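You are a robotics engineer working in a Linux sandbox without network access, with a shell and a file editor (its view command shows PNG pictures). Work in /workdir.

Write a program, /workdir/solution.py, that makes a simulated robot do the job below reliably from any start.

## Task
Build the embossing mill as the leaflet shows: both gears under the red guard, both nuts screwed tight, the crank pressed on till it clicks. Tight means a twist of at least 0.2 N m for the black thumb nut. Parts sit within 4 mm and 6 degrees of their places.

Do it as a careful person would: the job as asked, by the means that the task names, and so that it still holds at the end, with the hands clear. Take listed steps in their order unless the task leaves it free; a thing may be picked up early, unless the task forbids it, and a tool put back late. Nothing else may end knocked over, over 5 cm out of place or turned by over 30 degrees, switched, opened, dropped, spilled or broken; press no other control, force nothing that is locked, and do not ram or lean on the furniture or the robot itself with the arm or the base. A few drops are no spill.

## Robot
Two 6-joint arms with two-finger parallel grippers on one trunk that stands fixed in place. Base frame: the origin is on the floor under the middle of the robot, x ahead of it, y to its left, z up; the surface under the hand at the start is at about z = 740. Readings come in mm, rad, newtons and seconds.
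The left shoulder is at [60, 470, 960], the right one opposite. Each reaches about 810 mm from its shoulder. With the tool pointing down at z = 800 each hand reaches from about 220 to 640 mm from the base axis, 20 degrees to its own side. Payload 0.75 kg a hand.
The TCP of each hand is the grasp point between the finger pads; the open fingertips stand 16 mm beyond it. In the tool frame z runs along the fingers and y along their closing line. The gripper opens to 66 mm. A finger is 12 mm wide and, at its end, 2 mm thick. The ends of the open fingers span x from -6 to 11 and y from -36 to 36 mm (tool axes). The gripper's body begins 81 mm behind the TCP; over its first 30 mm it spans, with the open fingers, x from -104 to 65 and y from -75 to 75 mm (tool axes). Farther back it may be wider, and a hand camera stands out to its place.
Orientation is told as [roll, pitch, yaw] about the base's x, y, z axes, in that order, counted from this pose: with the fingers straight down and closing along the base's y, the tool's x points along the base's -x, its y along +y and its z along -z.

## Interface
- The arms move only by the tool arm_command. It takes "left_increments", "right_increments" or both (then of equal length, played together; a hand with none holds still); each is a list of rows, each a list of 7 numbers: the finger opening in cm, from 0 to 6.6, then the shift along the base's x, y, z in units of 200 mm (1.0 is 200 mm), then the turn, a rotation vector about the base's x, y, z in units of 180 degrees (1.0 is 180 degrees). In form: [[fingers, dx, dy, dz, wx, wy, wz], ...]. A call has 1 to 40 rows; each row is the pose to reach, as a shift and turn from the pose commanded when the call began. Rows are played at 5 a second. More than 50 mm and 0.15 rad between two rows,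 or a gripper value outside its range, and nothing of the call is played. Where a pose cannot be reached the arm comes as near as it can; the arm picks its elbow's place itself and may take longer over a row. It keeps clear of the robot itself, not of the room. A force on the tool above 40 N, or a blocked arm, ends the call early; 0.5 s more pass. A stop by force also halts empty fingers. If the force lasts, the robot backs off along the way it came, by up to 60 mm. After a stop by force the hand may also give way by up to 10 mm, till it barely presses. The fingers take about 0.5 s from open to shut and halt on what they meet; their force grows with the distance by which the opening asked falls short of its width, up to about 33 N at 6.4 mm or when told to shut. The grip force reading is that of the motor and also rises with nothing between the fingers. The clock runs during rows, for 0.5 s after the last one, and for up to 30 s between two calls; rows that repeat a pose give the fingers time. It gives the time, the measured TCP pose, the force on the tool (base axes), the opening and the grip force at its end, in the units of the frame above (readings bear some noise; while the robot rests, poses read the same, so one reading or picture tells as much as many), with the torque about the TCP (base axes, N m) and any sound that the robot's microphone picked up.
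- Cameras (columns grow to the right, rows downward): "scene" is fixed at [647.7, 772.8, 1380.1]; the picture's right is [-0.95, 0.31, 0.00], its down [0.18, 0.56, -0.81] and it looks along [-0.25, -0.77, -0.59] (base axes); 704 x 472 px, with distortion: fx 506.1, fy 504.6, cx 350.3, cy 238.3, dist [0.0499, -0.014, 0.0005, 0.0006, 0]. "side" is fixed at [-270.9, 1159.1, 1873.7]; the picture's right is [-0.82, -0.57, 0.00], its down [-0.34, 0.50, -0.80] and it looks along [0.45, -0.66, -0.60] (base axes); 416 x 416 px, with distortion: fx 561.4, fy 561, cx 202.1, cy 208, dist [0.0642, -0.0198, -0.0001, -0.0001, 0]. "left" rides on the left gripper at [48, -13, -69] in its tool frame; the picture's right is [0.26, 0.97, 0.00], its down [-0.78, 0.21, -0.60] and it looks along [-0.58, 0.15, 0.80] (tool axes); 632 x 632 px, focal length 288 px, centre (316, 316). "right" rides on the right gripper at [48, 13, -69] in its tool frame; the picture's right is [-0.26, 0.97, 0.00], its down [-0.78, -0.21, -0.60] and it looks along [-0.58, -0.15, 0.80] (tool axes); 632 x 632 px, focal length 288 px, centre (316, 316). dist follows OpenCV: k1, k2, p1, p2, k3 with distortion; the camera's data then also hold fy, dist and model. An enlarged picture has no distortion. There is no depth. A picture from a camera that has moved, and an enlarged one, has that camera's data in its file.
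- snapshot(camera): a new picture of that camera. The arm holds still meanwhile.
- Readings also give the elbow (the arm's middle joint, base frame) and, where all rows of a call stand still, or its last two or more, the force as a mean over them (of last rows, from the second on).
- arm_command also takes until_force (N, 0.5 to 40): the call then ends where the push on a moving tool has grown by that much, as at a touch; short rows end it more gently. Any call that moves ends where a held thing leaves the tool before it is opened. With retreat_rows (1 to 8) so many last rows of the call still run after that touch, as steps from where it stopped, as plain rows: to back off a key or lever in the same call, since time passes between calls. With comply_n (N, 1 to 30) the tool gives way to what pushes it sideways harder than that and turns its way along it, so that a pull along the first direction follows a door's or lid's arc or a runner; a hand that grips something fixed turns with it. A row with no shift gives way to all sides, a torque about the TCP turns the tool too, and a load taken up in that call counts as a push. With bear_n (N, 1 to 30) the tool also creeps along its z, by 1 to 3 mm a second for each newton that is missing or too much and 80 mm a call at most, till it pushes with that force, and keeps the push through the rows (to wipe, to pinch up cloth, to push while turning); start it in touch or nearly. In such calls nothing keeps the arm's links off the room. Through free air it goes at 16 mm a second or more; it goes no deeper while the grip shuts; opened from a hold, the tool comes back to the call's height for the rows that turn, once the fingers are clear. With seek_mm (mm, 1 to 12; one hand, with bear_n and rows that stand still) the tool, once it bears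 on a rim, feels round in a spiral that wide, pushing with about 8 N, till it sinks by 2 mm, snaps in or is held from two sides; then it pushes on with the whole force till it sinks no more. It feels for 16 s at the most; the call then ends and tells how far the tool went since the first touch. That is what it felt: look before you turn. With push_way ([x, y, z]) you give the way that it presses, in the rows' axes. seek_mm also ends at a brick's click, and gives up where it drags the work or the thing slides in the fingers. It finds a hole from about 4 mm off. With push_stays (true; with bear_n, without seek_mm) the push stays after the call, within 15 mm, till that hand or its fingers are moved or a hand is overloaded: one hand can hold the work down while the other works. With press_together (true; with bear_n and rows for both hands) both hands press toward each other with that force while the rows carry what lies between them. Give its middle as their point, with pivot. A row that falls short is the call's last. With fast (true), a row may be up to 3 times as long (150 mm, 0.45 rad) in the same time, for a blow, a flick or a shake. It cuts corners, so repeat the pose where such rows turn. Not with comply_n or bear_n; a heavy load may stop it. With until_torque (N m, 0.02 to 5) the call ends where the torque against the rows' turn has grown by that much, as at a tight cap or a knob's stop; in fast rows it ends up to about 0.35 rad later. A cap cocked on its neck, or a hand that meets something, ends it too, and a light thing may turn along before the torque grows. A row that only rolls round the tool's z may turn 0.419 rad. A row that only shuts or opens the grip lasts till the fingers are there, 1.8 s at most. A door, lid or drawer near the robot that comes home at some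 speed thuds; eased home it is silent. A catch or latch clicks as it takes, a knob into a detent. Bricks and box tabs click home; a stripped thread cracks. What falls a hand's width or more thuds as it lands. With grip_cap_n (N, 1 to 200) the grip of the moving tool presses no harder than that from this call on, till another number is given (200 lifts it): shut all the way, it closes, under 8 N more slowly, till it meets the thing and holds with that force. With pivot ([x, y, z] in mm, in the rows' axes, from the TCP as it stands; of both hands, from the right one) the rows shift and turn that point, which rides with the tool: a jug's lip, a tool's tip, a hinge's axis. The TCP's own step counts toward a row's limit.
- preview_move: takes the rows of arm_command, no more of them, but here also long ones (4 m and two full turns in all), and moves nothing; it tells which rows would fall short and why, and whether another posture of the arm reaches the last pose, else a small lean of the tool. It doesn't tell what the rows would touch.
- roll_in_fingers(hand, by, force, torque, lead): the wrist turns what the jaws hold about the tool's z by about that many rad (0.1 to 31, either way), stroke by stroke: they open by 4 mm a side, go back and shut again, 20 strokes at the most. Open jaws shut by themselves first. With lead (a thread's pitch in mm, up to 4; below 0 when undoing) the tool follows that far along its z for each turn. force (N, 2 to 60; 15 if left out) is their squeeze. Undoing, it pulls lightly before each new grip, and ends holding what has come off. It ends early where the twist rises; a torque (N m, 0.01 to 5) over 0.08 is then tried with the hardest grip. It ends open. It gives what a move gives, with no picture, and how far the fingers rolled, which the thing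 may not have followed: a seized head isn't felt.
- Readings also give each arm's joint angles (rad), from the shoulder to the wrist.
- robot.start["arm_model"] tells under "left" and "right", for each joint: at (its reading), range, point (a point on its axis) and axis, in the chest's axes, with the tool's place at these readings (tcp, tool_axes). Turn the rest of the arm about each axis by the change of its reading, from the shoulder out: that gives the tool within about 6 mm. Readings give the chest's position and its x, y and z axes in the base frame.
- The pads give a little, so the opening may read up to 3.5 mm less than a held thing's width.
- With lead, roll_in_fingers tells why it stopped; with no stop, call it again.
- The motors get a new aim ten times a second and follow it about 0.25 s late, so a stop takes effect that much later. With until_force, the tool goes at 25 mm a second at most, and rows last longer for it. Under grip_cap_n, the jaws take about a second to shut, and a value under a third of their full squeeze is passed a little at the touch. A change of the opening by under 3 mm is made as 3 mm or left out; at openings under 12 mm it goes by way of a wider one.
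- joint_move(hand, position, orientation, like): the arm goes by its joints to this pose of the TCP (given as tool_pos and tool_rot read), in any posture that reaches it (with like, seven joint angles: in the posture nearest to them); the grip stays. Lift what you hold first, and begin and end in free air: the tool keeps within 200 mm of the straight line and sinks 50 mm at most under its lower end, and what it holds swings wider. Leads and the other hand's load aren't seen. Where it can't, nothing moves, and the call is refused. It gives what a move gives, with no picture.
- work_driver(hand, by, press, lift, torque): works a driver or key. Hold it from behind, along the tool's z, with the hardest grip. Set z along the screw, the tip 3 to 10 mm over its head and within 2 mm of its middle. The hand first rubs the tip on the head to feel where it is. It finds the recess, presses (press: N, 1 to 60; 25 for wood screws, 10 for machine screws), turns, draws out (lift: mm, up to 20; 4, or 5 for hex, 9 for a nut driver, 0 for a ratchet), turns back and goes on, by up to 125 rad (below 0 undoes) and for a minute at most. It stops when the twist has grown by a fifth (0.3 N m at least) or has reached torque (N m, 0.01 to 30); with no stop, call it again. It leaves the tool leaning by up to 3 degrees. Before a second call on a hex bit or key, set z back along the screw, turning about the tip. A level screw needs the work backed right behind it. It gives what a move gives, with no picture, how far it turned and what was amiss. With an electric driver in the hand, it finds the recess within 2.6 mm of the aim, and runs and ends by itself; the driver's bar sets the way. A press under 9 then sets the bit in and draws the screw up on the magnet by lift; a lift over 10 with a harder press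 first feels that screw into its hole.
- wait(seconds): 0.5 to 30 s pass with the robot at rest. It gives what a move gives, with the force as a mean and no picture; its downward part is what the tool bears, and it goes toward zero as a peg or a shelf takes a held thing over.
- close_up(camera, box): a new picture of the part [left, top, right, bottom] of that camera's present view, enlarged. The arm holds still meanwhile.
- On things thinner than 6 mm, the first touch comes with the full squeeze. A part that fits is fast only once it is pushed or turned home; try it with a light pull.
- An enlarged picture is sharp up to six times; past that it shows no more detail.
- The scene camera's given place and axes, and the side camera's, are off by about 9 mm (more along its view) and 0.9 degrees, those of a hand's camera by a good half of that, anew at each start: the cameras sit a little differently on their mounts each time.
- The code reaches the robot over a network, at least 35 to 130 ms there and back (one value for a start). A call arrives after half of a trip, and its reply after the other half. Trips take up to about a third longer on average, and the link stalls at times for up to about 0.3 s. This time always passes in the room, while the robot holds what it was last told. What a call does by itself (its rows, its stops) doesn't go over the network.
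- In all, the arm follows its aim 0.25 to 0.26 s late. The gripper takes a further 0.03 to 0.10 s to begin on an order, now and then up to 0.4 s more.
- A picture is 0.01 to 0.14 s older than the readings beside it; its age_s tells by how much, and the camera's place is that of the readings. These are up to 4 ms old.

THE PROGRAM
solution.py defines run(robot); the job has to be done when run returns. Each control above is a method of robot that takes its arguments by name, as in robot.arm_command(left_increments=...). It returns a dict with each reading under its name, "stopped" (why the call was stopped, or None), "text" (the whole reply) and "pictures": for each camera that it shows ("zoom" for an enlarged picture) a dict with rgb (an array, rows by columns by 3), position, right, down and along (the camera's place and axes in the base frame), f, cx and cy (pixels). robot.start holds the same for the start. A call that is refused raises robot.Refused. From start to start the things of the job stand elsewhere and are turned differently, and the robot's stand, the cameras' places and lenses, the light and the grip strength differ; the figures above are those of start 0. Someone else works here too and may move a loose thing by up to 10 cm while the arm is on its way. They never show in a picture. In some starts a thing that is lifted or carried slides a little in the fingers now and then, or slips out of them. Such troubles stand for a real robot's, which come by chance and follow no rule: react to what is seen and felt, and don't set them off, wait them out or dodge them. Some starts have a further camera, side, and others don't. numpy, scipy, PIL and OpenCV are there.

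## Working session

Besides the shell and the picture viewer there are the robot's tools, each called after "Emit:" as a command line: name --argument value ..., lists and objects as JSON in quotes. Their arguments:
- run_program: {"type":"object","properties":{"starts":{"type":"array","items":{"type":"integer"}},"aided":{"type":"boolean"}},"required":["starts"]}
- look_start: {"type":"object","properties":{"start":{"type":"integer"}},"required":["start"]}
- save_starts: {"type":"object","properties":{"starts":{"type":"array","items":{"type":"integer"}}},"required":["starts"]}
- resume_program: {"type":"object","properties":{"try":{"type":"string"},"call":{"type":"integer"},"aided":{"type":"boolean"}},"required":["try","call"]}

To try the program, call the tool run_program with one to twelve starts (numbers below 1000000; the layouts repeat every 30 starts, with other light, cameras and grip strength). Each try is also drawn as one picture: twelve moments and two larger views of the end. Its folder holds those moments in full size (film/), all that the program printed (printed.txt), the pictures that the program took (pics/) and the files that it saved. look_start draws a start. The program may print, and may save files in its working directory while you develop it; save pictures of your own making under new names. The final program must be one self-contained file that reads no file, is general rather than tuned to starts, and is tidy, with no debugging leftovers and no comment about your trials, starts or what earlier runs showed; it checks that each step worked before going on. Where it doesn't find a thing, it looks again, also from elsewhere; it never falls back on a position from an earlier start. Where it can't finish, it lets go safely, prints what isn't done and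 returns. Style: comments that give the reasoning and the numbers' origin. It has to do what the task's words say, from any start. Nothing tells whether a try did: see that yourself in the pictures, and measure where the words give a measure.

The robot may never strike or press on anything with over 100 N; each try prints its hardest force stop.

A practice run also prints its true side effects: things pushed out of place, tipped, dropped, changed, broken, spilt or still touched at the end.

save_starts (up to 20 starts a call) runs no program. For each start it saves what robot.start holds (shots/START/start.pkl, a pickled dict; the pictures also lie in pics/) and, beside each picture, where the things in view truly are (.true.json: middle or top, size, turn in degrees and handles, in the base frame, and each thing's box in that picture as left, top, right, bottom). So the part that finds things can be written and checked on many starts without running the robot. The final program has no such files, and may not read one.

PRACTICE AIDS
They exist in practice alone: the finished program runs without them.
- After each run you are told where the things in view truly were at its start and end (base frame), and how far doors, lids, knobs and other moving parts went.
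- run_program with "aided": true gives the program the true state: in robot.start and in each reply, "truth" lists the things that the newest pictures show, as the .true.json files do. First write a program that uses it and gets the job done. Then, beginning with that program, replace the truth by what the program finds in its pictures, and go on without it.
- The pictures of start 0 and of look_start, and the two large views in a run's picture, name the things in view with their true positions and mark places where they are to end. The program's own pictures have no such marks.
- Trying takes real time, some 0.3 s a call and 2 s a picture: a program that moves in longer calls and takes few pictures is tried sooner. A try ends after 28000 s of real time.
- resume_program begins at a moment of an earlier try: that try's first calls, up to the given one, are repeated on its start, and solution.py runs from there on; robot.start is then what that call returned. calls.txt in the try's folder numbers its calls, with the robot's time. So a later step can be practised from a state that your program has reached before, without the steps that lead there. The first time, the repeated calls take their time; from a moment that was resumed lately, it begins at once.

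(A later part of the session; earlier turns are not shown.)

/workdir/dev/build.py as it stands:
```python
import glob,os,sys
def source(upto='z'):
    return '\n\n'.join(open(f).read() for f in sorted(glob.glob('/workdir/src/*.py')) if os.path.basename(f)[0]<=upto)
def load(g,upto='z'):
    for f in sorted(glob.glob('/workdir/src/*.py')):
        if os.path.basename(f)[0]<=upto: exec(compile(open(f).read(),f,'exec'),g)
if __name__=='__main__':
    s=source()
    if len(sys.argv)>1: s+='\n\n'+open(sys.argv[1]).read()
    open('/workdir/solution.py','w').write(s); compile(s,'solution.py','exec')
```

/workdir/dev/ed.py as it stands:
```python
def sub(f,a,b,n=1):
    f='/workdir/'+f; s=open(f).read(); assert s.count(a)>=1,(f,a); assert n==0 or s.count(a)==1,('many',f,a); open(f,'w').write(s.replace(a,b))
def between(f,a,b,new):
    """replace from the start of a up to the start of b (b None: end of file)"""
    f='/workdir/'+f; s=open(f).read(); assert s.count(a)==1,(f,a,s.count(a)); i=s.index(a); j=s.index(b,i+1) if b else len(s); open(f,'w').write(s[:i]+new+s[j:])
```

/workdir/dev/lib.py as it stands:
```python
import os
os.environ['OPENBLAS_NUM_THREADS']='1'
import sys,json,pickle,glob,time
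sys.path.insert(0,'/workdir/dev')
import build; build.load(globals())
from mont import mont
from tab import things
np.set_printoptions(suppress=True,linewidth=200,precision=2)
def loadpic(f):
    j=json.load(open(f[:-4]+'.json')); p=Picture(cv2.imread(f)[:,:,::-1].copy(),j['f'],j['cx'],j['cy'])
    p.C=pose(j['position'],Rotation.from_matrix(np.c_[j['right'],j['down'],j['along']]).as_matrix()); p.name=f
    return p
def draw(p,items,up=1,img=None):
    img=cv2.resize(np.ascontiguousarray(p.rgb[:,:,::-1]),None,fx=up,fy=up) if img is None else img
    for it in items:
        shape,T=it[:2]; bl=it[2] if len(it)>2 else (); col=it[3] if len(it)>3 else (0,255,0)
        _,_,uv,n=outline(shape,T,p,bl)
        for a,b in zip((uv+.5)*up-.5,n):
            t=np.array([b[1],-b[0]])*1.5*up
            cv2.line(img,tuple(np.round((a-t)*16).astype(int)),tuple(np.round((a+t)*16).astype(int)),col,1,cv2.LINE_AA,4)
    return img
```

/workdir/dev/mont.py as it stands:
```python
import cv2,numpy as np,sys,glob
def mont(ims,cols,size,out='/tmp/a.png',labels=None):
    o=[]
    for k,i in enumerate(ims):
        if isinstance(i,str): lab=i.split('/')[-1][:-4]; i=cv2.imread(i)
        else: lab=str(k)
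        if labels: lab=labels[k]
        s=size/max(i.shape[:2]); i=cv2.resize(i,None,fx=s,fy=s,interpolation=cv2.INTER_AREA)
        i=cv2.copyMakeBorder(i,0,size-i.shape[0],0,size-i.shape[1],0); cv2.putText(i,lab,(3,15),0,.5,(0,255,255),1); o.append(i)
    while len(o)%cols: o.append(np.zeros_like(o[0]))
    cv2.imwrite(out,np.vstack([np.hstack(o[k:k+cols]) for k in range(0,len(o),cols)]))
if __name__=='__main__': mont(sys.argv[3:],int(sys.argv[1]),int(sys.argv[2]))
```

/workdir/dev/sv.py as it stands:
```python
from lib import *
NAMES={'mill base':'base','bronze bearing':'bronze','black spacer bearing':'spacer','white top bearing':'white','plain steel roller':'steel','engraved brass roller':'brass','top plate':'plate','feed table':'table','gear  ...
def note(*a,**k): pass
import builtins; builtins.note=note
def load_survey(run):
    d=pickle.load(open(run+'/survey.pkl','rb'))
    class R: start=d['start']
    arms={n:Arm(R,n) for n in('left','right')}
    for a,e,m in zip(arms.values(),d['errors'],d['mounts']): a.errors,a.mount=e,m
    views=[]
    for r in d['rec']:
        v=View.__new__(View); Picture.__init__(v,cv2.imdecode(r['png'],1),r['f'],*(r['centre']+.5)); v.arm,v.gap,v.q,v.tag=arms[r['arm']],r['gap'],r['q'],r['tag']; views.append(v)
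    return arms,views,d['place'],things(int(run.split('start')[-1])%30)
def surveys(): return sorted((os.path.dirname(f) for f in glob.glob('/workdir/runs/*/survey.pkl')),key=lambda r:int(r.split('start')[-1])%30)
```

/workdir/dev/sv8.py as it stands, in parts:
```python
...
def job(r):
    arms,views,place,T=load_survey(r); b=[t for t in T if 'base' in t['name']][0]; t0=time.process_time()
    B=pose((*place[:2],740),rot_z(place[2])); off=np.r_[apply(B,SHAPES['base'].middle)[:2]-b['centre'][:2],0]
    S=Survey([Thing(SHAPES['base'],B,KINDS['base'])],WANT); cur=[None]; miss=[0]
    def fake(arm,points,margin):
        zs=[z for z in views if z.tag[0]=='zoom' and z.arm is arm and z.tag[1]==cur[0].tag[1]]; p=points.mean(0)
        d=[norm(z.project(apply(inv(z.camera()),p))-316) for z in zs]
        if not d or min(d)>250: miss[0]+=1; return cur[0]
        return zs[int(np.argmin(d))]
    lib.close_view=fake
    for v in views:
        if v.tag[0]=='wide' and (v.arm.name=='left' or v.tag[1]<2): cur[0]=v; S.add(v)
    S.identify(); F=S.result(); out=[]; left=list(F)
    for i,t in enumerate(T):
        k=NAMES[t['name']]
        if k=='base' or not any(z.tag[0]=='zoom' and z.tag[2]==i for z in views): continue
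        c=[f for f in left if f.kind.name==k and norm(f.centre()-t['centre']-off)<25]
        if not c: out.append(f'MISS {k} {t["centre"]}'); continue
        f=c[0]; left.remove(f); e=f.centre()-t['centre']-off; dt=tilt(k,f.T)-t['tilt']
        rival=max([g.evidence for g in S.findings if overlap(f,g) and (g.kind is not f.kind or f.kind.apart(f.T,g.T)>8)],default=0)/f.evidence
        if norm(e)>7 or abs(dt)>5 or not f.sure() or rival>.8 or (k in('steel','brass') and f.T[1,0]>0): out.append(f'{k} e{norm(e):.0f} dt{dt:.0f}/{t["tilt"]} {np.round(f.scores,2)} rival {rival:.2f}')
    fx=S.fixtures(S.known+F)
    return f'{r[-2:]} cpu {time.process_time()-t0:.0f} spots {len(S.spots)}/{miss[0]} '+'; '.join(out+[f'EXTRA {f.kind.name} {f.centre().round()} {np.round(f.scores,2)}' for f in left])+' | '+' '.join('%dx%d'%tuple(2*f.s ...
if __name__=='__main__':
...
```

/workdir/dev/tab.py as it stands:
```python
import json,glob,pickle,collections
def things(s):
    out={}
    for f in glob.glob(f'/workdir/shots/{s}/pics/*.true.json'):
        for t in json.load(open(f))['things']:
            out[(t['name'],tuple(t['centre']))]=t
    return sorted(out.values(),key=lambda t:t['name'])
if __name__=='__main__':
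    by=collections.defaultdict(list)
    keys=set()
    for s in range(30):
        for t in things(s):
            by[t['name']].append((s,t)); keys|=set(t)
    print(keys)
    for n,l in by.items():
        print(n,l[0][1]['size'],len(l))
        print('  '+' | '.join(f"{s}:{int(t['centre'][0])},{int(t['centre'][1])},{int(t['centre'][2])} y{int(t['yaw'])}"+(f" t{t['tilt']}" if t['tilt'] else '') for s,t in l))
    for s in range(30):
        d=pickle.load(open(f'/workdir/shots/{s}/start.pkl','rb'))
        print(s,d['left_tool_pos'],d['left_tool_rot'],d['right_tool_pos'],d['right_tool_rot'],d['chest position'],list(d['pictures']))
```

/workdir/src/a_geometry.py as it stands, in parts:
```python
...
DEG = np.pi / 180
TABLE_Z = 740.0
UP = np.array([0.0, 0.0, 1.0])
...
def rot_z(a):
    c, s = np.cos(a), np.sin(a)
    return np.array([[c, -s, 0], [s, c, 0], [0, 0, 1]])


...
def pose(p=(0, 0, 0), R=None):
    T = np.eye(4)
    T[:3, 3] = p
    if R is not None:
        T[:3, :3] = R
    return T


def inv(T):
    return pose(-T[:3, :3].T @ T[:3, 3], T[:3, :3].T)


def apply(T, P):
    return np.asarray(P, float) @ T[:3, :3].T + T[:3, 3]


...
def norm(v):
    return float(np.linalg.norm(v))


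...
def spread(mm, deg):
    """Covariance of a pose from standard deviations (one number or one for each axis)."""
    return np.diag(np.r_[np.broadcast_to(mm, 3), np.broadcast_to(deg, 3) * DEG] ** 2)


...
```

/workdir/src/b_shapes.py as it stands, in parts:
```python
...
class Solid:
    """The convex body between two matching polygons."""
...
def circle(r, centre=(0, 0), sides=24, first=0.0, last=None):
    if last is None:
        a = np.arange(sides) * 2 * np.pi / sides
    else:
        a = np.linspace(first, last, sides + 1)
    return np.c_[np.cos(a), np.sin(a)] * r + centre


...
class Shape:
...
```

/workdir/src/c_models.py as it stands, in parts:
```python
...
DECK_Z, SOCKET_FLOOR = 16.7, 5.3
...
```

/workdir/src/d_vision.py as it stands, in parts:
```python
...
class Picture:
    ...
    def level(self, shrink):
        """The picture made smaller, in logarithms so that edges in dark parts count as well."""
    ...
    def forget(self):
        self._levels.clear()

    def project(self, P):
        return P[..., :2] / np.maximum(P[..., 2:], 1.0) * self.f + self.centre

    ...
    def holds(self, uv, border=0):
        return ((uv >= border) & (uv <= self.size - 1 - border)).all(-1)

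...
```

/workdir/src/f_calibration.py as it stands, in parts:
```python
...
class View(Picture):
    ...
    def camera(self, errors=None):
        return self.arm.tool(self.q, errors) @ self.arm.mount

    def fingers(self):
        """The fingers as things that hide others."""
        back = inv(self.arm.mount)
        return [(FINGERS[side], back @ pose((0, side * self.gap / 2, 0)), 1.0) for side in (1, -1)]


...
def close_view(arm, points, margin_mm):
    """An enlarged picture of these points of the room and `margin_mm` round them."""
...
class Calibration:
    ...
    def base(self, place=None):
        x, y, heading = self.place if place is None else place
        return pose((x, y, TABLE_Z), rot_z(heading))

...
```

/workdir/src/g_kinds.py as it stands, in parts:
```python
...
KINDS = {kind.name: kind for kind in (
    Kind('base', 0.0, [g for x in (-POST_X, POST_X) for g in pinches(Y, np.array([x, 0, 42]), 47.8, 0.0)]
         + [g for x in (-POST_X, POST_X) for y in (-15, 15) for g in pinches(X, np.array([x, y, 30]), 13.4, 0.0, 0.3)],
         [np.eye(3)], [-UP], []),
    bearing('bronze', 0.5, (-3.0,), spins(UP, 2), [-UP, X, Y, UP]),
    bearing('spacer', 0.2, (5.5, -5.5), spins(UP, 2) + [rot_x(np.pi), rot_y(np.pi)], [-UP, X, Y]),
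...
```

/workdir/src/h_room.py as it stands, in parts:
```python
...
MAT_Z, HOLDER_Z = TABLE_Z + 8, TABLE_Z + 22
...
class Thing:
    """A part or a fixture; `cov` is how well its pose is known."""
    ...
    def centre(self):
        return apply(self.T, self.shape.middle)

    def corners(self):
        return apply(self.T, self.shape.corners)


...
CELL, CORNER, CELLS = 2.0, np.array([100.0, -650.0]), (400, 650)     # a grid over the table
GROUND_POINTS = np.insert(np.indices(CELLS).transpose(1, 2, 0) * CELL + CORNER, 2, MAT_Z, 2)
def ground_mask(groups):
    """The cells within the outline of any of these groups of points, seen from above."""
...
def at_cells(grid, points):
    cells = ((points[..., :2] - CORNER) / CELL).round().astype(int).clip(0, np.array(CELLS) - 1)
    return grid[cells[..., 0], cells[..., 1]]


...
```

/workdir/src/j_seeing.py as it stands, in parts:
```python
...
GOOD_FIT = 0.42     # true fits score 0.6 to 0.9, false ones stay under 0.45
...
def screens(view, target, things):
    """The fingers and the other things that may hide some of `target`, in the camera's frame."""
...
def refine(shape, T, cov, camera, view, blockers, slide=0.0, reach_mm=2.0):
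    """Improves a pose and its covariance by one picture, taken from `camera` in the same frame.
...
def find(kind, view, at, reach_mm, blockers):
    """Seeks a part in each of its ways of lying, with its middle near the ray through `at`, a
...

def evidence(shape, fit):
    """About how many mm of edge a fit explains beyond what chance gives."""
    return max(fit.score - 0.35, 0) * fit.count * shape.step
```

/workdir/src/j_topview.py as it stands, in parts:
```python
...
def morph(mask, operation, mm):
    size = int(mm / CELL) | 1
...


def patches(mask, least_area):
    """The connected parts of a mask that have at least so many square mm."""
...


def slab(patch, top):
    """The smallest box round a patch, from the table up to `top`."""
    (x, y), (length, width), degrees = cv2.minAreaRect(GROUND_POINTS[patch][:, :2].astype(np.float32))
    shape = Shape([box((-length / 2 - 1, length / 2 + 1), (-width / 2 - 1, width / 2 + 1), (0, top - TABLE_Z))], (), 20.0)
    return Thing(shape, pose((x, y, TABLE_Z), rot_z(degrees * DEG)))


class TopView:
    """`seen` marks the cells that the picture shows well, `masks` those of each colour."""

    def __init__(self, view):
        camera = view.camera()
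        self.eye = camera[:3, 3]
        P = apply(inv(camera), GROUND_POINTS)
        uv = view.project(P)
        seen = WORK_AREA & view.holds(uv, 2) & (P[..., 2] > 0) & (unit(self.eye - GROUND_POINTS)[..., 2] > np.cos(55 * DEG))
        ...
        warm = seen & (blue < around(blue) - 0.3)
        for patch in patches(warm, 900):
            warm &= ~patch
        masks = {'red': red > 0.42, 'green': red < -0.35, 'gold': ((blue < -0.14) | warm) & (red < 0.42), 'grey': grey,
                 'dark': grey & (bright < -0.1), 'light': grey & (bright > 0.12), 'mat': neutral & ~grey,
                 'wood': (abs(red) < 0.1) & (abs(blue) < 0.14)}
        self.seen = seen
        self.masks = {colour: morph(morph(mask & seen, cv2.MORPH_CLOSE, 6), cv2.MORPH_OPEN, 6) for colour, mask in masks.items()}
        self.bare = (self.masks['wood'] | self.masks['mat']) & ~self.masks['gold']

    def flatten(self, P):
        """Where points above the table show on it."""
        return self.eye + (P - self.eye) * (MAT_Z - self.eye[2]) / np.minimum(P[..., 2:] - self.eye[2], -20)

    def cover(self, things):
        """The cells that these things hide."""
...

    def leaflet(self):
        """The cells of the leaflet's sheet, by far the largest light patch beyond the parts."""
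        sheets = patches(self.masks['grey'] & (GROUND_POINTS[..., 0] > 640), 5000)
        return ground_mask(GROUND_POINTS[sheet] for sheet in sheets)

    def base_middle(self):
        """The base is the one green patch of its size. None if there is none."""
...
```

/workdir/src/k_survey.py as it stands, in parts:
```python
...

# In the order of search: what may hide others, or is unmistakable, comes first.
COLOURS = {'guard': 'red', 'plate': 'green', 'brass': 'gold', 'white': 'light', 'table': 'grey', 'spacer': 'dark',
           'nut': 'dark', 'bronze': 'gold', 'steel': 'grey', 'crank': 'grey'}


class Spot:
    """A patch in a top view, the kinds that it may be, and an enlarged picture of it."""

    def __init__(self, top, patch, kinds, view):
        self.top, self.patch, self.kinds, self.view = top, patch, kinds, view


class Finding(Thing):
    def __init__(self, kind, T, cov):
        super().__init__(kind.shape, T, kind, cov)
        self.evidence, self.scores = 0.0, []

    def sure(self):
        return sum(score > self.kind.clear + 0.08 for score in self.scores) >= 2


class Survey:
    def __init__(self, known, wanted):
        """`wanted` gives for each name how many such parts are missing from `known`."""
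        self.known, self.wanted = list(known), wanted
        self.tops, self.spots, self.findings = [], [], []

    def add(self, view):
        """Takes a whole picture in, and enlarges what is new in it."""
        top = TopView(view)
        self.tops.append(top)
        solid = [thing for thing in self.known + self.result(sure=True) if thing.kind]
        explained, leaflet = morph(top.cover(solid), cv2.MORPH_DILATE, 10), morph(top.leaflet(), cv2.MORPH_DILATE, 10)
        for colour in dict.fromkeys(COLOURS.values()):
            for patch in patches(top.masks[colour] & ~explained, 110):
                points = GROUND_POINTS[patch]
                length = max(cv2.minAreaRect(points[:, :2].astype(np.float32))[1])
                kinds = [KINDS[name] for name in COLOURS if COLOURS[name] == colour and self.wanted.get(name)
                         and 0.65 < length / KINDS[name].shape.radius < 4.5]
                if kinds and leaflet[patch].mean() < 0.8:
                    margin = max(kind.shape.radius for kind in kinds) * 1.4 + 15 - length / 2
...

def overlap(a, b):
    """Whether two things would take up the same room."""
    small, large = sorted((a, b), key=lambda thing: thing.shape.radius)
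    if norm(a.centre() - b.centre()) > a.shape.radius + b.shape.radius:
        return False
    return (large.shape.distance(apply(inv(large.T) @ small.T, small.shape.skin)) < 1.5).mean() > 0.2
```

```bash
cd /workdir; grep -h -E "STROKE|  T0|  T |  H |hold" runs/025_start1/log.txt | cut -c1-190 | tail -32; echo; grep -h surprise runs/01[345]_*/log.txt runs/02[3-8]_*/log.txt | awk '{print $3}' | sort -n | awk '{a[NR]=$1} END{print NR, a[int(NR*.5)],a[int(NR*.8)],a[int(NR*.9)],a[int(NR*.95)],a[int(NR*.99)],a[NR]}'; grep -h -E "PUSH|left" runs/026_start1/log.txt | cut -c1-200 | tail -12
```

```text
340 CHECKPOINT holding crank 489.5 3 
418 CHECKPOINT holding nut 577.9 8 
425 hold [ 3.9  0.0 13.4] 
426   STROKE 0 3.8 6.97 5.14 24.8 24.8 [-12.0  -5.0   7.0] [-6.5 11.2 -5.8] [ 4.1 -1.4 13.2] [ 4.9 -0.1 12.8]  
430   STROKE 1 10.0 5.72 5.18 25.1 25.1 [31.0  3.0  7.0] [  5.6 -10.2   4.8] [ 2.9 -1.4 15.0] [ 3.7 -0.8 14.2]  
434   STROKE 2 11.4 4.79 5.18 24.5 24.4 [-27.0 -17.0   4.0] [-6.0  9.7  0.8] [ 5.5 -1.1  9.6] [ 6.6 -0.2  9.0]  
438   STROKE 3 10.6 3.86 5.18 25.1 24.9 [-28.0 -20.0  -1.0] [-3.7  5.2 -4.8] [ 1.4 -1.2 18.4] [ 2.3  0.6 17.6]  
442   STROKE 4 11.6 3.12 5.18 25.3 25.2 [-24.0 -20.0   4.0] [-6.5  8.8  1.3] [ 2.3 -0.5 14.7] [ 3.7 -0.7 13.7]  
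446   STROKE 5 10.0 2.27 5.18 25.3 25.3 [27.0 27.0  5.0] [ 11.5 -18.4   5.3] [ 3.8 -0.4 15.7] [ 4.7  0.3 14.5]  
450   STROKE 6 10.1 1.66 5.19 25.5 25.5 [  4.0 -14.0   7.0] [ 2.3 -4.2  0.5] [ 4.1 -1.7 13.1] [ 5.0 -0.2 12.3]  
454   STROKE 7 12.3 0.71 4.27 25.3 24.9 [-13.0  -8.0 -19.0] [-8.5 16.3 -0.3] [ 2.1 -1.1 16.1] [ 5.6  1.0 13.4] stopped in row 13 (left hand): the torque grew by the amount asked; the command
458   T0 [35.0 17.0  1.0] 0.56 
459   T 0 -0.97 13.55 [-50.0 -18.0  28.0] 
460   T 1 -0.95 15.55 [-47.0 -17.0  22.0] 
461   T 2 -0.92 21.55 [-36.0 -17.0  25.0] 
462   T 3 -0.89 19.55 [-57.0 -17.0  23.0] 
463   T 4 -0.86 16.55 [-49.0 -20.0  19.0] 
464   T 5 -0.83 15.55 [-30.0 -24.0  21.0] 
465   T 6 -0.8 18.55 [-57.0 -22.0  27.0] 
466   T 7 -0.77 20.55 [36.0 16.0 24.0] 
467   T 8 -0.74 21.55 [39.0  2.0 24.0] 
468   T 9 -0.72 25.55 [-43.0 -21.0  35.0] 
469   T 10 -0.68 18.55 [15.0 -9.0 31.0] 
470   T 11 -0.66 27.55 [22.0 29.0 36.0] 
471   T 12 -0.63 27.55 [-44.0 -25.0  34.0] 
472   T 13 -0.6 28.55 [-58.0 -21.0  39.0] 
475   H 0.43 

267 2.5 7.0 10.33 11.53 18.02 31.27
360   LOWERED [ 0.0 -0.6 -0.7] over entry -13.79 left -1.79 [-0.4  0.1  0.4] [-0.9  0.7 -4.2] 
366 left [0.2] 6.0 [-0.1 -0.9  0.3] [-0.0 -0.3 -0.9] 
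372 left gap 49.6 
380 PUSH 0 [81.3  0.8 80.5] est [-4.1 -5.3  3.9] read [-2.4 -1.7 -2.0] L [-1.4 -0.4  0.1]  
383 PUSH 5 [81.0  0.4 79.1] est [1.2 6.6 4.7] read [ 0.0 -6.6 -1.7] L [ 0.0 -0.6 -1.0]  
386 PUSH 10 [80.7  0.9 82.0] est [-5.3  1.3  5.0] read [-0.2 -9.3 -0.3] L [-1.5  0.6  0.4]  
390 PUSH 15 [80.9 -1.6 77.2] est [-6.1  1.7 10.7] read [ -3.7 -14.2  -3.0] L [ 6.8 -0.1  0.4]  
393 PUSH 20 [79.3  0.2 82.2] est [-8.6  2.5 10.6] read [  4.1 -10.6  -0.5] L [ 6.2 -3.0 -0.6] heard: snap 
396 PUSH 25 [79.8 -1.0 80.2] est [-10.7   2.1  18.7] read [  6.0 -15.0  -3.4] L [7.1 0.4 0.9]  
399 PUSH 30 [79.2 -1.5 79.6] est [-15.2  -1.7  22.9] read [  3.6 -22.1  -2.3] L [ 6.4  1.1 -0.7]  
402 PUSH 35 [78.5 -3.1 79.8] est [-6.6 14.6 17.2] read [  0.9 -27.8   0.3] L [5.4 2.0 0.8]  
405 PUSH 40 [78.7 -2.3 79.7] est [-9.4 14.8 22.2] read [ -1.0 -31.9  -2.0] L [6.0 1.7 0.2]  
```

```bash
cd /workdir; cat dev/sv7.py; grep -h CHECKPOINT runs/015_start1/log.txt; grep -h -E "SAID" runs/0[12]*/log.txt | cut -d' ' -f2- | sed -E 's/[-0-9.]+/N/g' | cut -c1-220 | sort | uniq -c | sort -rn | head -24
```

```text
from sv import *
COL={'mat':(120,90,60),'wood':(60,90,110),'grey':(160,160,160),'dark':(0,0,0),'light':(255,255,255),'gold':(0,220,255),'red':(0,0,255),'green':(0,200,0)}
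ims=[]
for r in sys.argv[1:]:
    arms,views,place,T=load_survey(glob.glob('/workdir/runs/*_start'+r+'/survey.pkl')[-1][:-11]); row=[]
    for v in views:
        if v.tag[0]=='wide' and (v.arm.name=='left' or v.tag[1]==1):
            t=TopView(v); im=np.full((*CELLS,3),(255,0,255),np.uint8); im[~t.seen]=(60,30,60)
            for k,c in COL.items(): im[t.masks[k]]=c
            m=t.leaflet(); im[m&~morph(m,cv2.MORPH_ERODE,6)]=(255,255,0)
            row.append(im[50:365,300:595] if v.arm.name=='left' else im[50:365,60:355])
    ims.append(np.hstack(row))
cv2.imwrite('/tmp/a.png',np.vstack(ims))
210 CHECKPOINT done spacer 292.1 4 
221 CHECKPOINT holding spacer 307.8 6 
235 CHECKPOINT done spacer 339.8 7 
245 CHECKPOINT holding brass 354.9 8 
258 CHECKPOINT done brass 372.6 10 
269 CHECKPOINT holding white 389.5 12 
283 CHECKPOINT done white 414.8 13 
294 CHECKPOINT holding white 430.5 15 
308 CHECKPOINT done white 454.4 16 
318 CHECKPOINT holding plate 468.6 17 
331 CHECKPOINT done plate 484.7 18 
     24     SAID joint_move  
      8     SAID arm_command  
      5     SAID joint_move stops so far: N, the hardest at N N 
      4     SAID roll_in_fingers fingers rolled: N | strokes: N | stopped: the arm has no room for the strokes 
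      4     SAID arm_command the left tool went since the first touch: [N, N, N] 
      4     SAID arm_command stops so far: N, the hardest at N N | stopped in row N (right hand): the force on the tool passed its limit at N N (the readings are from after the stop); the commanded pose is now the measured one 
      3     SAID arm_command the left tool went since the first touch: [N, N, N] | stopped in row N (left hand): it sank and bears again, or is held from two sides; the commanded pose is now the measured one 
      2     SAID arm_command stops so far: N, the hardest at N N | stopped in row N (left hand): the torque grew by the amount asked; the commanded pose is now the measured one 
      1     SAID arm_command the right tool went since the first touch: [N, N, N] | stopped in row N (right hand): it sank and bears again, or is held from two sides; the commanded pose is now the measured one 
      1     SAID arm_command the left tool went since the first touch: [N, N, N] | stops so far: N, the hardest at N N | stopped in row N (left hand): the force on the tool passed its limit at N N (the readings are from after th
      1     SAID arm_command the left tool went since the first touch: [N, N, N] | stops so far: N, the hardest at N N | stopped in row N (left hand): it sank and bears again, or is held from two sides; the commanded pose is now
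      1     SAID arm_command stops so far: N, the hardest at N N | stopped in row N (left hand): the force on the tool passed its limit at N N (the readings are from after the stop); the commanded pose is now the measured one 
      1     SAID arm_command stopped in row N (left hand): the held thing left the tool; the commanded pose is now the measured one 
      1     SAID arm_command heard: thud 
      1     SAID arm_command heard: snap 
```

```bash
cd /workdir/dev; cat > sv9.py <<'E'
from sv import *
ims=[]
for r in sys.argv[1:]:
    arms,views,place,T=load_survey(glob.glob('/workdir/runs/*_start'+r+'/survey.pkl')[-1][:-11])
    ims+=[v.rgb[:,:,::-1] for v in views if v.tag[0]=='wide' and v.arm.name=='left']
mont(ims,4,400,'/tmp/b.png')
E
python3 sv7.py 40; python3 sv9.py 40; python3 -c "
import cv2,numpy as np
a=cv2.imread('/tmp/a.png');b=cv2.imread('/tmp/b.png'); a=cv2.resize(a,(1600,int(a.shape[0]*1600/a.shape[1]))); cv2.imwrite('/tmp/a.png',np.vstack([a,b]))"
```

```text
(no output)
```

View /tmp/a.png

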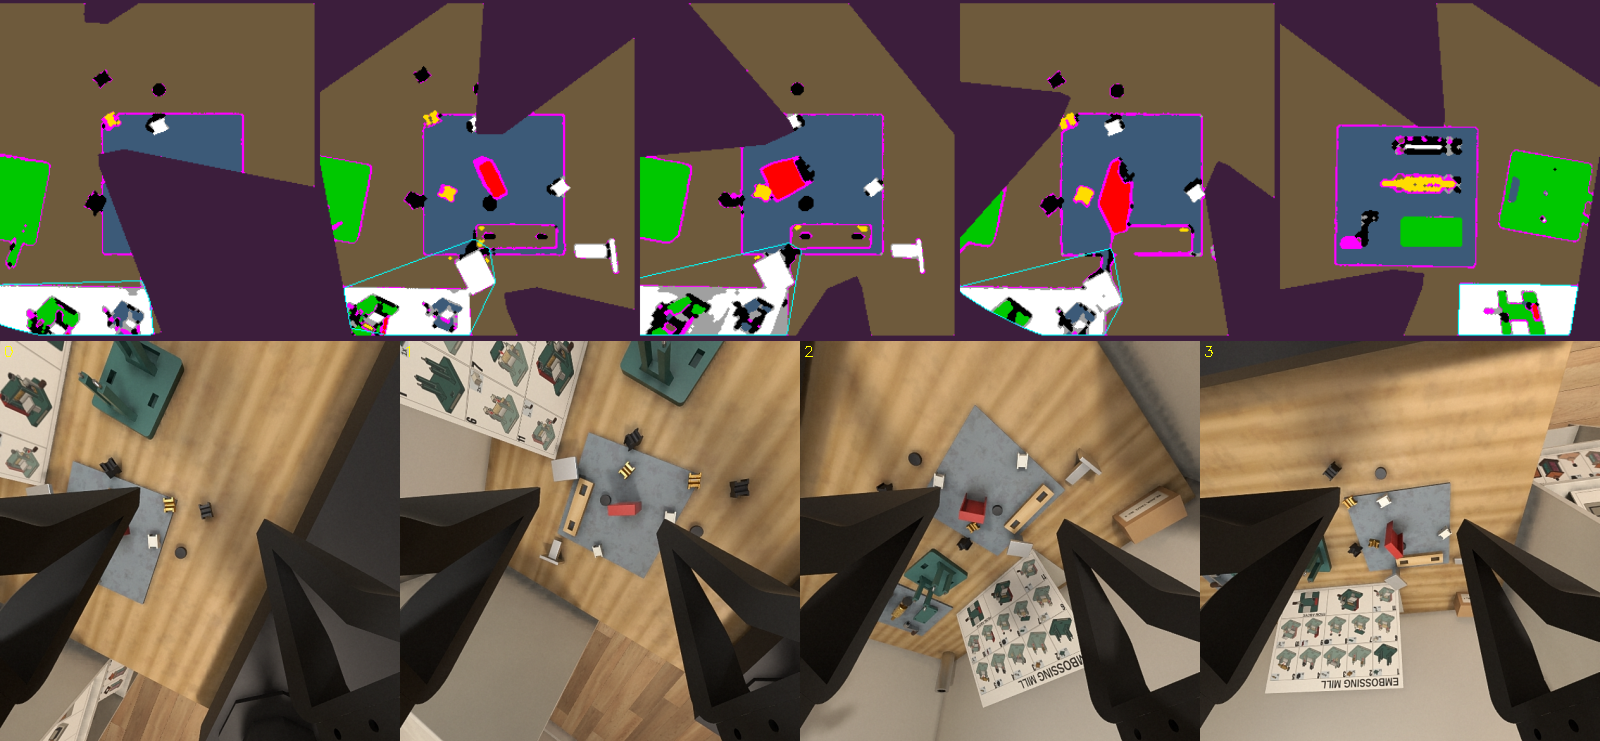

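```bash
cd /workdir; cat > /tmp/e.py <<'E'
import sys; sys.path.insert(0,'dev')
from ed import *
between('src/j_topview.py','def slab(','class TopView','''def slab(patch, top, lean=0.0):
    """The smallest box round a patch, from the table up to `top`, leaning away from the robot."""
    points = GROUND_POINTS[patch][:, :2].astype(np.float32)
    middle, size, degrees = cv2.minAreaRect(points)
    foot = np.insert(cv2.boxPoints(((0, 0), np.add(size, CELL), degrees)), 2, 0, 1)
    shape = Shape([Solid(foot, foot + (top - TABLE_Z) * np.array([lean, 0, 1]))], (), 20.0)
    return Thing(shape, pose((*middle, TABLE_Z)))


''')
sub('src/j_topview.py',"""& ~self.masks['gold']

""","""& ~self.masks['gold']
        # The leaflet is the one light patch beyond the parts that is wider than any of them.
        sheet = morph(self.masks['grey'] & (GROUND_POINTS[..., 0] > 640), cv2.MORPH_CLOSE, 30)
        sheet = cv2.morphologyEx(sheet.astype(np.uint8), cv2.MORPH_OPEN, np.ones((5, int(100 / CELL) | 1)))
        self.leaflet = ground_mask(GROUND_POINTS[patch] for patch in patches(sheet, 2500))

""")
between('src/j_topview.py','    def leaflet(self)',None,'''    def base_middle(self, others):
        """The base is the largest green patch. None if there is none."""
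        green = self.masks['green'] & ~self.leaflet & ~self.cover(others)
        share = cv2.GaussianBlur(green.astype(np.float32), (0, 0), 50 / CELL)
        cell = np.unravel_index(share.argmax(), share.shape)
        if share[cell] < 0.32:      # the top plate, with a quarter of the base's area, gives 0.28
            return None
        return GROUND_POINTS[cell] + (self.eye - GROUND_POINTS[cell]) * 20 / (self.eye[2] - MAT_Z)
''')
sub('src/j_seeing.py','''def evidence(shape, fit):''','''def gear_first(T, view):
    """A roller's edges hardly tell its ends apart, but the gear's teeth make the picture busy."""
    ring = np.vstack([np.insert(circle(r, sides=40), 0, x, 1) for r in (12, 14, 16) for x in (-65, -63, -61)])
    image = view.level(1)[..., 1]
    slope = np.hypot(cv2.Scharr(image, -1, 1, 0), cv2.Scharr(image, -1, 0, 1))

    def busy(T):
        uv = view.project(apply(inv(view.camera()) @ T, ring)).round().astype(int).clip(0, view.size - 1)
        return np.median(slope[uv[:, 1], uv[:, 0]])

    note('gear', busy(T), busy(T @ pose(R=rot_z(np.pi))))
    return max((T, T @ pose(R=rot_z(np.pi))), key=busy)


def evidence(shape, fit):''')
between('src/k_survey.py','# In the order of search','def overlap','''# In the order of search: what may hide others, or is unmistakable, comes first.
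COLOURS = {'guard': 'red', 'plate': 'green', 'brass': 'gold', 'steel': 'grey', 'table': 'grey', 'crank': 'grey',
           'white': 'light', 'spacer': 'dark', 'nut': 'dark', 'bronze': 'gold'}


class Spot:
    """A patch in a top view, the kinds that it has yet to be searched for, and an enlarged picture."""

    def __init__(self, top, points, kinds, view):
        self.top, self.points, self.kinds, self.view = top, points, kinds, view
        self.untried = list(kinds)

    def explained_by(self, things):
        return at_cells(morph(self.top.cover(things), cv2.MORPH_DILATE, 8), self.points).mean() > 0.55


class Finding(Thing):
    def __init__(self, kind, T, cov, odds):
        super().__init__(kind.shape, T, kind, cov)
        self.odds, self.evidence, self.scores = odds, 0.0, []

    def sure(self):
        return sum(score > self.kind.clear + 0.08 for score in self.scores) >= 2


class Survey:
    def __init__(self, known, wanted):
        """`wanted` gives for each name how many such parts are missing from `known`."""
        self.known, self.wanted = [thing for thing in known if thing.kind], wanted
        self.tops, self.spots, self.findings = [], [], []
        self.visited = []           # where puzzle() has sent the camera

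    def open_kinds(self):
        names = [finding.kind.name for finding in self.result(sure=True)]
        return [KINDS[name] for name in COLOURS if names.count(name) < self.wanted.get(name, 0)]

    def add(self, view):
        """Takes a whole picture in, and enlarges what is new in it."""
        top, wanted, zooms = TopView(view), self.open_kinds(), []
        self.tops.append(top)
        solid = self.known + self.result(sure=True)
        for colour in dict.fromkeys(COLOURS[kind.name] for kind in wanted):
            # A part may also have fallen on the base.
            cover = top.cover(thing for thing in solid if colour == 'green' or thing.kind.name != 'base')
            for patch in patches(top.masks[colour] & ~morph(cover | top.leaflet, cv2.MORPH_DILATE, 10), 110):
                points = GROUND_POINTS[patch]
                length = max(cv2.minAreaRect(points[:, :2].astype(np.float32))[1])
                kinds = [kind for kind in wanted if COLOURS[kind.name] == colour and 0.65 < length / kind.shape.radius < 4.5]
                if kinds:
                    rim = circle(max(max(kind.shape.radius for kind in kinds) * 1.3, length / 2) + 10, sides=8)
                    rim = points.mean(0) + np.insert(rim, 2, 0, 1)
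                    fitting = [zoom for zoom in zooms if zoom.shows(rim) == 1]
                    zooms += [] if fitting else [close_view(view.arm, rim, 5)]
                    self.spots.append(Spot(top, points, kinds, (fitting or zooms)[-1]))
        sure = self.result(sure=True)
        for finding in self.findings:
            if not any(overlap(finding, other) for other in sure):
                self.test(finding, top)

    def test(self, finding, top):
        """Refines a pose by a lookout's best picture of it, and adds up what speaks for it."""
        def shown(view):
            return view.shows(finding.corners()) * (1 + 1e-5 * view.f)

        view = max((spot.view for spot in self.spots if spot.top is top), key=shown, default=None)
        cells = top.cover([finding]) & top.seen
        if view is None or shown(view) < 0.6 or cells.sum() < 20:
            return
        solid = self.known + [other for other in self.result(sure=True) if not overlap(finding, other)]
        # From one lookout to the next, the arm's calibration is off by about 1.5 mm.
        fit = refine(finding.shape, finding.T, finding.cov + spread(1.5, 0.5), view.camera(), view,
                     screens(view, finding, solid), reach_mm=3.0)
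        colour = top.masks[COLOURS[finding.kind.name]][cells].mean()
        if fit.score > GOOD_FIT and colour > 0.2 and fit.count * finding.shape.step > 3 * finding.shape.radius:
            finding.T, finding.cov = fit.T, fit.cov
            finding.evidence += finding.odds * evidence(finding.shape, fit) * (1 - top.bare[cells].mean()) ** 2
            finding.scores.append(fit.score)

    def examine(self, spot, kind):
        at = spot.points.mean(0) - 4 * UP
        deck = at + (spot.top.eye - at) * (TABLE_Z + DECK_Z - at[2]) / (spot.top.eye[2] - at[2])
        if at_cells(ground_mask(thing.corners() for thing in self.known if thing.kind.name == 'base'), deck):
            at = deck
        blockers = screens(spot.view, Thing(kind.shape, pose(at - kind.shape.middle)), self.known + self.result(sure=True))
        reach = max(8 + 0.5 * kind.shape.radius, np.ptp(spot.points, axis=0).max() / 2 - kind.shape.radius / 2)
        for odds, T, cov in find(kind, spot.view, at, reach, blockers):
            finding = Finding(kind, gear_first(T, spot.view) if kind.name in ('steel', 'brass') else T, cov, odds)
            for top in sorted(self.tops, key=lambda top: top is not spot.top):
                self.test(finding, top)
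            if max(finding.scores, default=0) > kind.clear:
                self.findings.append(finding)

    def identify(self):
        """Searches the spots, largest first, till each kind is found in full."""
        for kind in self.open_kinds():
            for spot in sorted((spot for spot in self.spots if kind in spot.untried), key=lambda spot: -len(spot.points)):
                if kind in self.open_kinds() and not spot.explained_by(self.result(sure=True)):
                    spot.untried.remove(kind)
                    self.examine(spot, kind)
                    for other in self.spots:
                        other.view.forget()

    def result(self, sure=False):
        """The best findings, no two in one place and no more of a kind than are missing."""
        chosen = []
        for finding in sorted(self.findings, key=lambda finding: -finding.evidence):
            if (sum(other.kind is finding.kind for other in chosen) < self.wanted[finding.kind.name]
                    and not any(overlap(finding, other) for other in chosen + self.known)):
                chosen.append(finding)
        return [finding for finding in chosen if finding.sure() or not sure]

    def puzzle(self):
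        """The point that most deserves a closer look, or None."""
        found, wanted = self.result(), self.open_kinds()
        spots = [spot for spot in self.spots if set(spot.kinds) & set(wanted) and not spot.explained_by(found)]
        points = ([finding.centre() for finding in found if not finding.sure()]
                  + [spot.points.mean(0) for spot in sorted(spots, key=lambda spot: -len(spot.points))])
        for point in points:
            if all(norm(point - other) > 50 for other in self.visited):
                self.visited.append(point)
                return point
        return None

    def fixtures(self, things):
        """Boxes round the mats, the wooden holder and the leaflet (a card that leans back by 25 degrees)."""
        def vote(colour):
            return sum(1.0 * (top.masks[colour] & ~top.cover(things) & ~top.leaflet) for top in self.tops)

        mat, wood = vote('mat'), vote('wood')
        boxes = [slab(patch, MAT_Z) for patch in patches(morph(mat > wood, cv2.MORPH_OPEN, 14), 9000)]
        inside = morph(ground_mask(thing.corners() for thing in boxes), cv2.MORPH_ERODE, 10)
        boxes += [slab(patch, HOLDER_Z) for patch in patches(morph(inside & (wood > mat), cv2.MORPH_OPEN, 14), 1500)]
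        sheet = sum(1.0 * top.leaflet for top in self.tops) > wood
        if sheet.any():
            foot = sheet & (GROUND_POINTS[..., 0] < np.percentile(GROUND_POINTS[sheet][:, 0], 2) + 25)
            boxes.append(slab(foot, TABLE_Z + 260, np.tan(25 * DEG)))
        return boxes


''')
sub('src/f_calibration.py','''    def fingers(self):''','''    def shows(self, points):
        """The share of these points of the room that lie within the picture."""
        return self.holds(self.project(apply(inv(self.camera()), points))).mean()

    def fingers(self):''')
sub('dev/sv8.py',"""    for v in views:
        if v.tag[0]=='wide' and (v.arm.name=='left' or v.tag[1]<2): cur[0]=v; S.add(v)
    S.identify(); F=S.result()""","""    gears=[]; lib.note=lambda *a: gears.append(round(float(max(a[1:])/min(a[1:])),1))
    for v in sorted(views,key=lambda v:v.arm.name=='left'):
        if v.tag[0]=='wide' and (v.arm.name=='left' or v.tag[1]<2):
            cur[0]=v; S.add(v)
            if v.tag[1]>0: S.identify()
    F=S.result()""")
sub('dev/sv8.py',"""' '.join('%dx%d'%tuple(2*f.shape.high[:2]) for f in fx)""","""' '.join('x%d-%d,y%d..%d'%(c[:,0].min(),c[:,0].max(),c[:,1].min(),c[:,1].max()) for c in [f.corners()[:4] for f in fx])+f' gears {sorted(gears)[:4]}'""")
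E
python3 /tmp/e.py; cd dev; python3 - <<'E'
from lib import *
j=json.load(open('/workdir/start0/pics/000_scene.json')); C=np.array(j['position']); R=np.c_[j['right'],j['down'],j['along']]
ray=lambda u,v:R@np.array([(u-350.3)/506,(v-238.3)/505,1])
a=ray(197,330); F=C+a*(740-C[2])/a[2]; b=ray(38,225); T=C+b*(F[1]-C[1])/b[1]; print(F,T)
E
time python3 sv8.py
```

```text
[709.83 116.04 740.  ] [872.18 116.04 994.38]
t2 cpu 102 spots 103/10 spacer e2 dt0/0 [0.51 0.73 0.58] rival 0.15; nut e5 dt-37/40 [0.77 0.72] rival 0.00; nut e4 dt1/0 [0.8  0.67] rival 0.81; bronze e16 dt34/23 [0.63] rival 0.77; MISS bronze [532.0, 269.0, 755.0]; table e5 dt1/73 [0.62 0.65 0.56] rival 0.51; table e6 dt2/0 [0.53 0.61 0.8  0.58] rival 0.54; guard e1 dt0/0 [0.81 0.84] rival 0.85; steel e2 dt0/90 [0.56] rival 0.26; plate e2 dt0/0 [0.79] rival 0.00; white e2 dt1/0 [0.67 0.42 0.53] rival 0.60; white e1 dt-1/22 [0.77 0.54 0.48] rival 0.29; EXTRA spacer [425. 226. 760.] [0.65 0.43 0.47]; EXTRA bronze [345. 155. 763.] [0.57] | x356-614,y132..392 x368-632,y-451..-185 x563-605,y231..377 x661-693,y-265..163 gears [1.1, 1.1, 1.1, 1.1]
t3 cpu 94 spots 90/12 crank e3 dt0/90 [0.67] rival 0.57; brass e14 dt0/90 [0.52] rival 0.45; table e5 dt0/0 [0.62 0.43] rival 0.98; guard e2 dt0/90 [0.89 0.91] rival 0.86; steel e4 dt0/90 [0.47 0.51] rival 0.79; plate e3 dt0/0 [0.72] rival 0.00; EXTRA spacer [251. 145. 753.] [0.73 0.73] | x372-664,y-459..-167 x416-691,y133..406 x627-681,y241..349 x719-751,y-217..301 gears [1.0, 1.1, 1.2, 1.4]
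34 cpu 122 spots 103/15 spacer e7 dt-1/22 [0.44 0.46 0.66] rival 0.00; crank e4 dt0/90 [0.5] rival 0.89; brass e4 dt0/90 [0.5] rival 0.72; table e5 dt1/71 [0.58 0.54 0.69] rival 0.40; table e8 dt0/0 [0.67 0.75] rival 0.54; guard e4 dt-0/90 [0.76 0.75] rival 0.90; steel e3 dt0/90 [0.59 0.49] rival 0.32 | x403-665,y141..401 x419-678,y-415..-155 x608-652,y237..382 x701-731,y-293..135 gears [1.2, 1.2, 1.3, 1.3]
36 cpu 88 spots 77/12 crank e1 dt0/90 [0.61] rival 0.00; brass e14 dt0/90 [0.48] rival 0.49; steel e1 dt0/90 [0.52 0.51] rival 0.52; plate e1 dt0/0 [0.73] rival 0.00 | x384-685,y-475..-174 x409-668,y132..392 x613-659,y225..375 x709-739,y-227..197 gears [1.1, 1.2, 1.3, 1.3]
37 cpu 105 spots 93/18 MISS crank [603.0, -381.0, 758.0]; brass e4 dt0/90 [0.48] rival 0.00; table e7 dt1/73 [0.77 0.49 0.64] rival 0.29; guard e1 dt0/0 [0.79 0.86] rival 0.84; MISS steel [467.0, -241.0, 769.0]; plate e1 dt0/0 [0.75] rival 0.00; EXTRA crank [ 477. -250.  772.] [0.73]; EXTRA steel [ 757. -195.  771.] [0.44] | x402-696,y-438..-144 x412-679,y125..393 x618-673,y226..374 x728-756,y-348..74 gears [1.2, 1.3, 1.4, 1.5]
38 cpu 123 spots 109/15 bronze e20 dt79/0 [0.59] rival 0.00; MISS bronze [478.0, 209.0, 755.0]; crank e3 dt0/90 [0.59 0.47] rival 0.00; table e8 dt0/0 [0.72 0.61 0.58 0.58] rival 0.41; steel e2 dt0/90 [0.59] rival 0.21; plate e2 dt0/0 [0.78] rival 0.00; white e2 dt1/0 [0.86 0.56 0.43 0.43] rival 0.44 | x365-624,y132..394 x368-631,y-455..-192 x571-615,y261..377 x657-691,y-277..149 gears [1.3, 1.4, 1.4, 1.4]
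39 cpu 121 spots 125/17 spacer e3 dt0/0 [0.73 0.56 0.56] rival 0.00; bronze e11 dt59/0 [0.6] rival 0.00; MISS bronze [610.0, 121.0, 755.0]; brass e8 dt0/90 [0.58 0.53] rival 0.62; table e7 dt1/71 [0.57 0.6  0.61 0.68] rival 0.29; steel e3 dt0/90 [0.52 0.45] rival 0.21; white e1 dt0/0 [0.83 0.44 0.43] rival 0.52 | x362-622,y39..296 x364-650,y-565..-276 x569-619,y123..279 x671-701,y-291..137 gears [1.0, 1.1, 1.1, 1.2]
40 cpu 110 spots 88/12 spacer e4 dt1/0 [0.78 0.6  0.51] rival 0.38; crank e2 dt0/90 [0.61] rival 0.82; brass e11 dt0/90 [0.47] rival 0.91; MISS steel [471.0, -259.0, 769.0]; plate e2 dt0/0 [0.76] rival 0.00; EXTRA steel [757. -49. 767.] [0.52] | x409-668,y138..396 x429-692,y-428..-164 x615-665,y229..377 x721-753,y-201..235 gears [1.0, 1.1, 1.1, 1.1]
11 cpu 123 spots 97/14 spacer e1 dt1/0 [0.49 0.58 0.43] rival 0.92; MISS crank [599.0, -400.0, 758.0]; brass e13 dt0/90 [0.45] rival 0.53; table e3 dt1/0 [0.6  0.59 0.49] rival 0.46; MISS steel [464.0, -258.0, 769.0]; plate e3 dt0/0 [0.75] rival 0.00; white e5 dt-0/90 [0.64 0.52] rival 0.93; EXTRA spacer [448. 126. 759.] [0.61 0.48 0.46 0.47]; EXTRA crank [ 451. -257.  754.] [0.63]; EXTRA steel [750. -80. 751.] [0.44] | x397-693,y-456..-161 x410-687,y122..398 x624-676,y244..368 x710-740,y-221..202 gears [1.0, 1.2, 1.3, 1.4]
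42 cpu 113 spots 89/12 spacer e4 dt0/0 [0.73 0.59 0.5  0.48] rival 0.17; spacer e7 dt1/0 [0.65 0.6 ] rival 0.00; crank e2 dt0/90 [0.65] rival 0.55; brass e15 dt0/90 [0.48] rival 0.82; table e5 dt0/73 [0.62 0.52 0.7 ] rival 0.59; table e2 dt3/73 [0.62 0.52] rival 0.61; MISS steel [484.0, -304.0, 769.0]; plate e1 dt0/0 [0.76] rival 0.00; EXTRA steel [ 734. -200.  790.] [0.53] | x432-715,y-491..-211 x461-720,y85..346 x667-717,y179..325 x749-777,y-251..177 gears [1.0, 1.0, 1.1, 1.1]/workdir/dev/sv8.py:18: RuntimeWarning: divide by zero encountered in scalar divide
  gears=[]; lib.note=lambda *a: gears.append(round(float(max(a[1:])/min(a[1:])),1))

real	9m32.403s
user	18m26.530s
sys	0m1.053s
```

```bash
cd /workdir/dev; cat > sv10.py <<'E'
from sv import *
import lib
ims=[]
for r in ['2','37','40','42']:
    arms,views,place,T=load_survey(glob.glob('/workdir/runs/*_start'+r+'/survey.pkl')[-1][:-11])
    for v in views:
        if v.tag[0]=='zoom' and 'roller' in T[v.tag[2]]['name']: ims.append(v.rgb[:,:,::-1])
mont(ims[:8],4,400)
E
python3 sv10.py; cat > sv11.py <<'E'
from sv import *
import cProfile,pstats
arms,views,place,T=load_survey(glob.glob('/workdir/runs/*_start40/survey.pkl')[-1][:-11]); done=set()
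pr=cProfile.Profile(); pr.enable()
for v in views:
    if v.tag[0]=='zoom' and T[v.tag[2]]['name'] not in done:
        t=T[v.tag[2]]; done.add(t['name']); k=KINDS[NAMES[t['name']]]; t0=time.process_time()
        r=find(k,v,np.r_[t['centre'][:2],744],8+.5*k.shape.radius,v.fingers()); print(k.name,round(time.process_time()-t0,2),len(k.shape.points),end='; ')
pr.disable(); print(); pstats.Stats(pr).sort_stats('tottime').print_stats(10)
E
python3 sv11.py | cut -c1-200
```

```text
spacer 1.14 504; nut 0.8 672; bronze 1.67 324; white 1.78 360; table 0.79 400; guard 1.28 484; crank 0.59 1035; brass 0.36 2104; steel 0.34 1888; plate 0.21 479; 
         3932580 function calls in 8.970 seconds

   Ordered by: internal time
   List reduced from 209 to 10 due to restriction <10>

   ncalls  tottime  percall  cumtime  percall filename:lineno(function)
    50538    1.438    0.000    1.438    0.000 {method 'reduceat' of 'numpy.ufunc' objects}
    25269    1.275    0.000    2.965    0.000 /workdir/src/b_shapes.py:76(hides)
   159932    0.745    0.000    0.745    0.000 {method 'reduce' of 'numpy.ufunc' objects}
     7232    0.522    0.000    0.948    0.000 /workdir/src/d_vision.py:140(scan)
     8423    0.479    0.000    4.678    0.001 /workdir/src/d_vision.py:51(outline)
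    56536    0.242    0.000    0.253    0.000 /workdir/src/a_geometry.py:54(apply)
     8423    0.241    0.000    1.829    0.000 /workdir/src/b_shapes.py:139(visible_edges)
     1191    0.197    0.000    0.561    0.000 /workdir/src/d_vision.py:37(edge_strength)
    24148    0.182    0.000    0.182    0.000 /workdir/src/d_vision.py:27(project)
```

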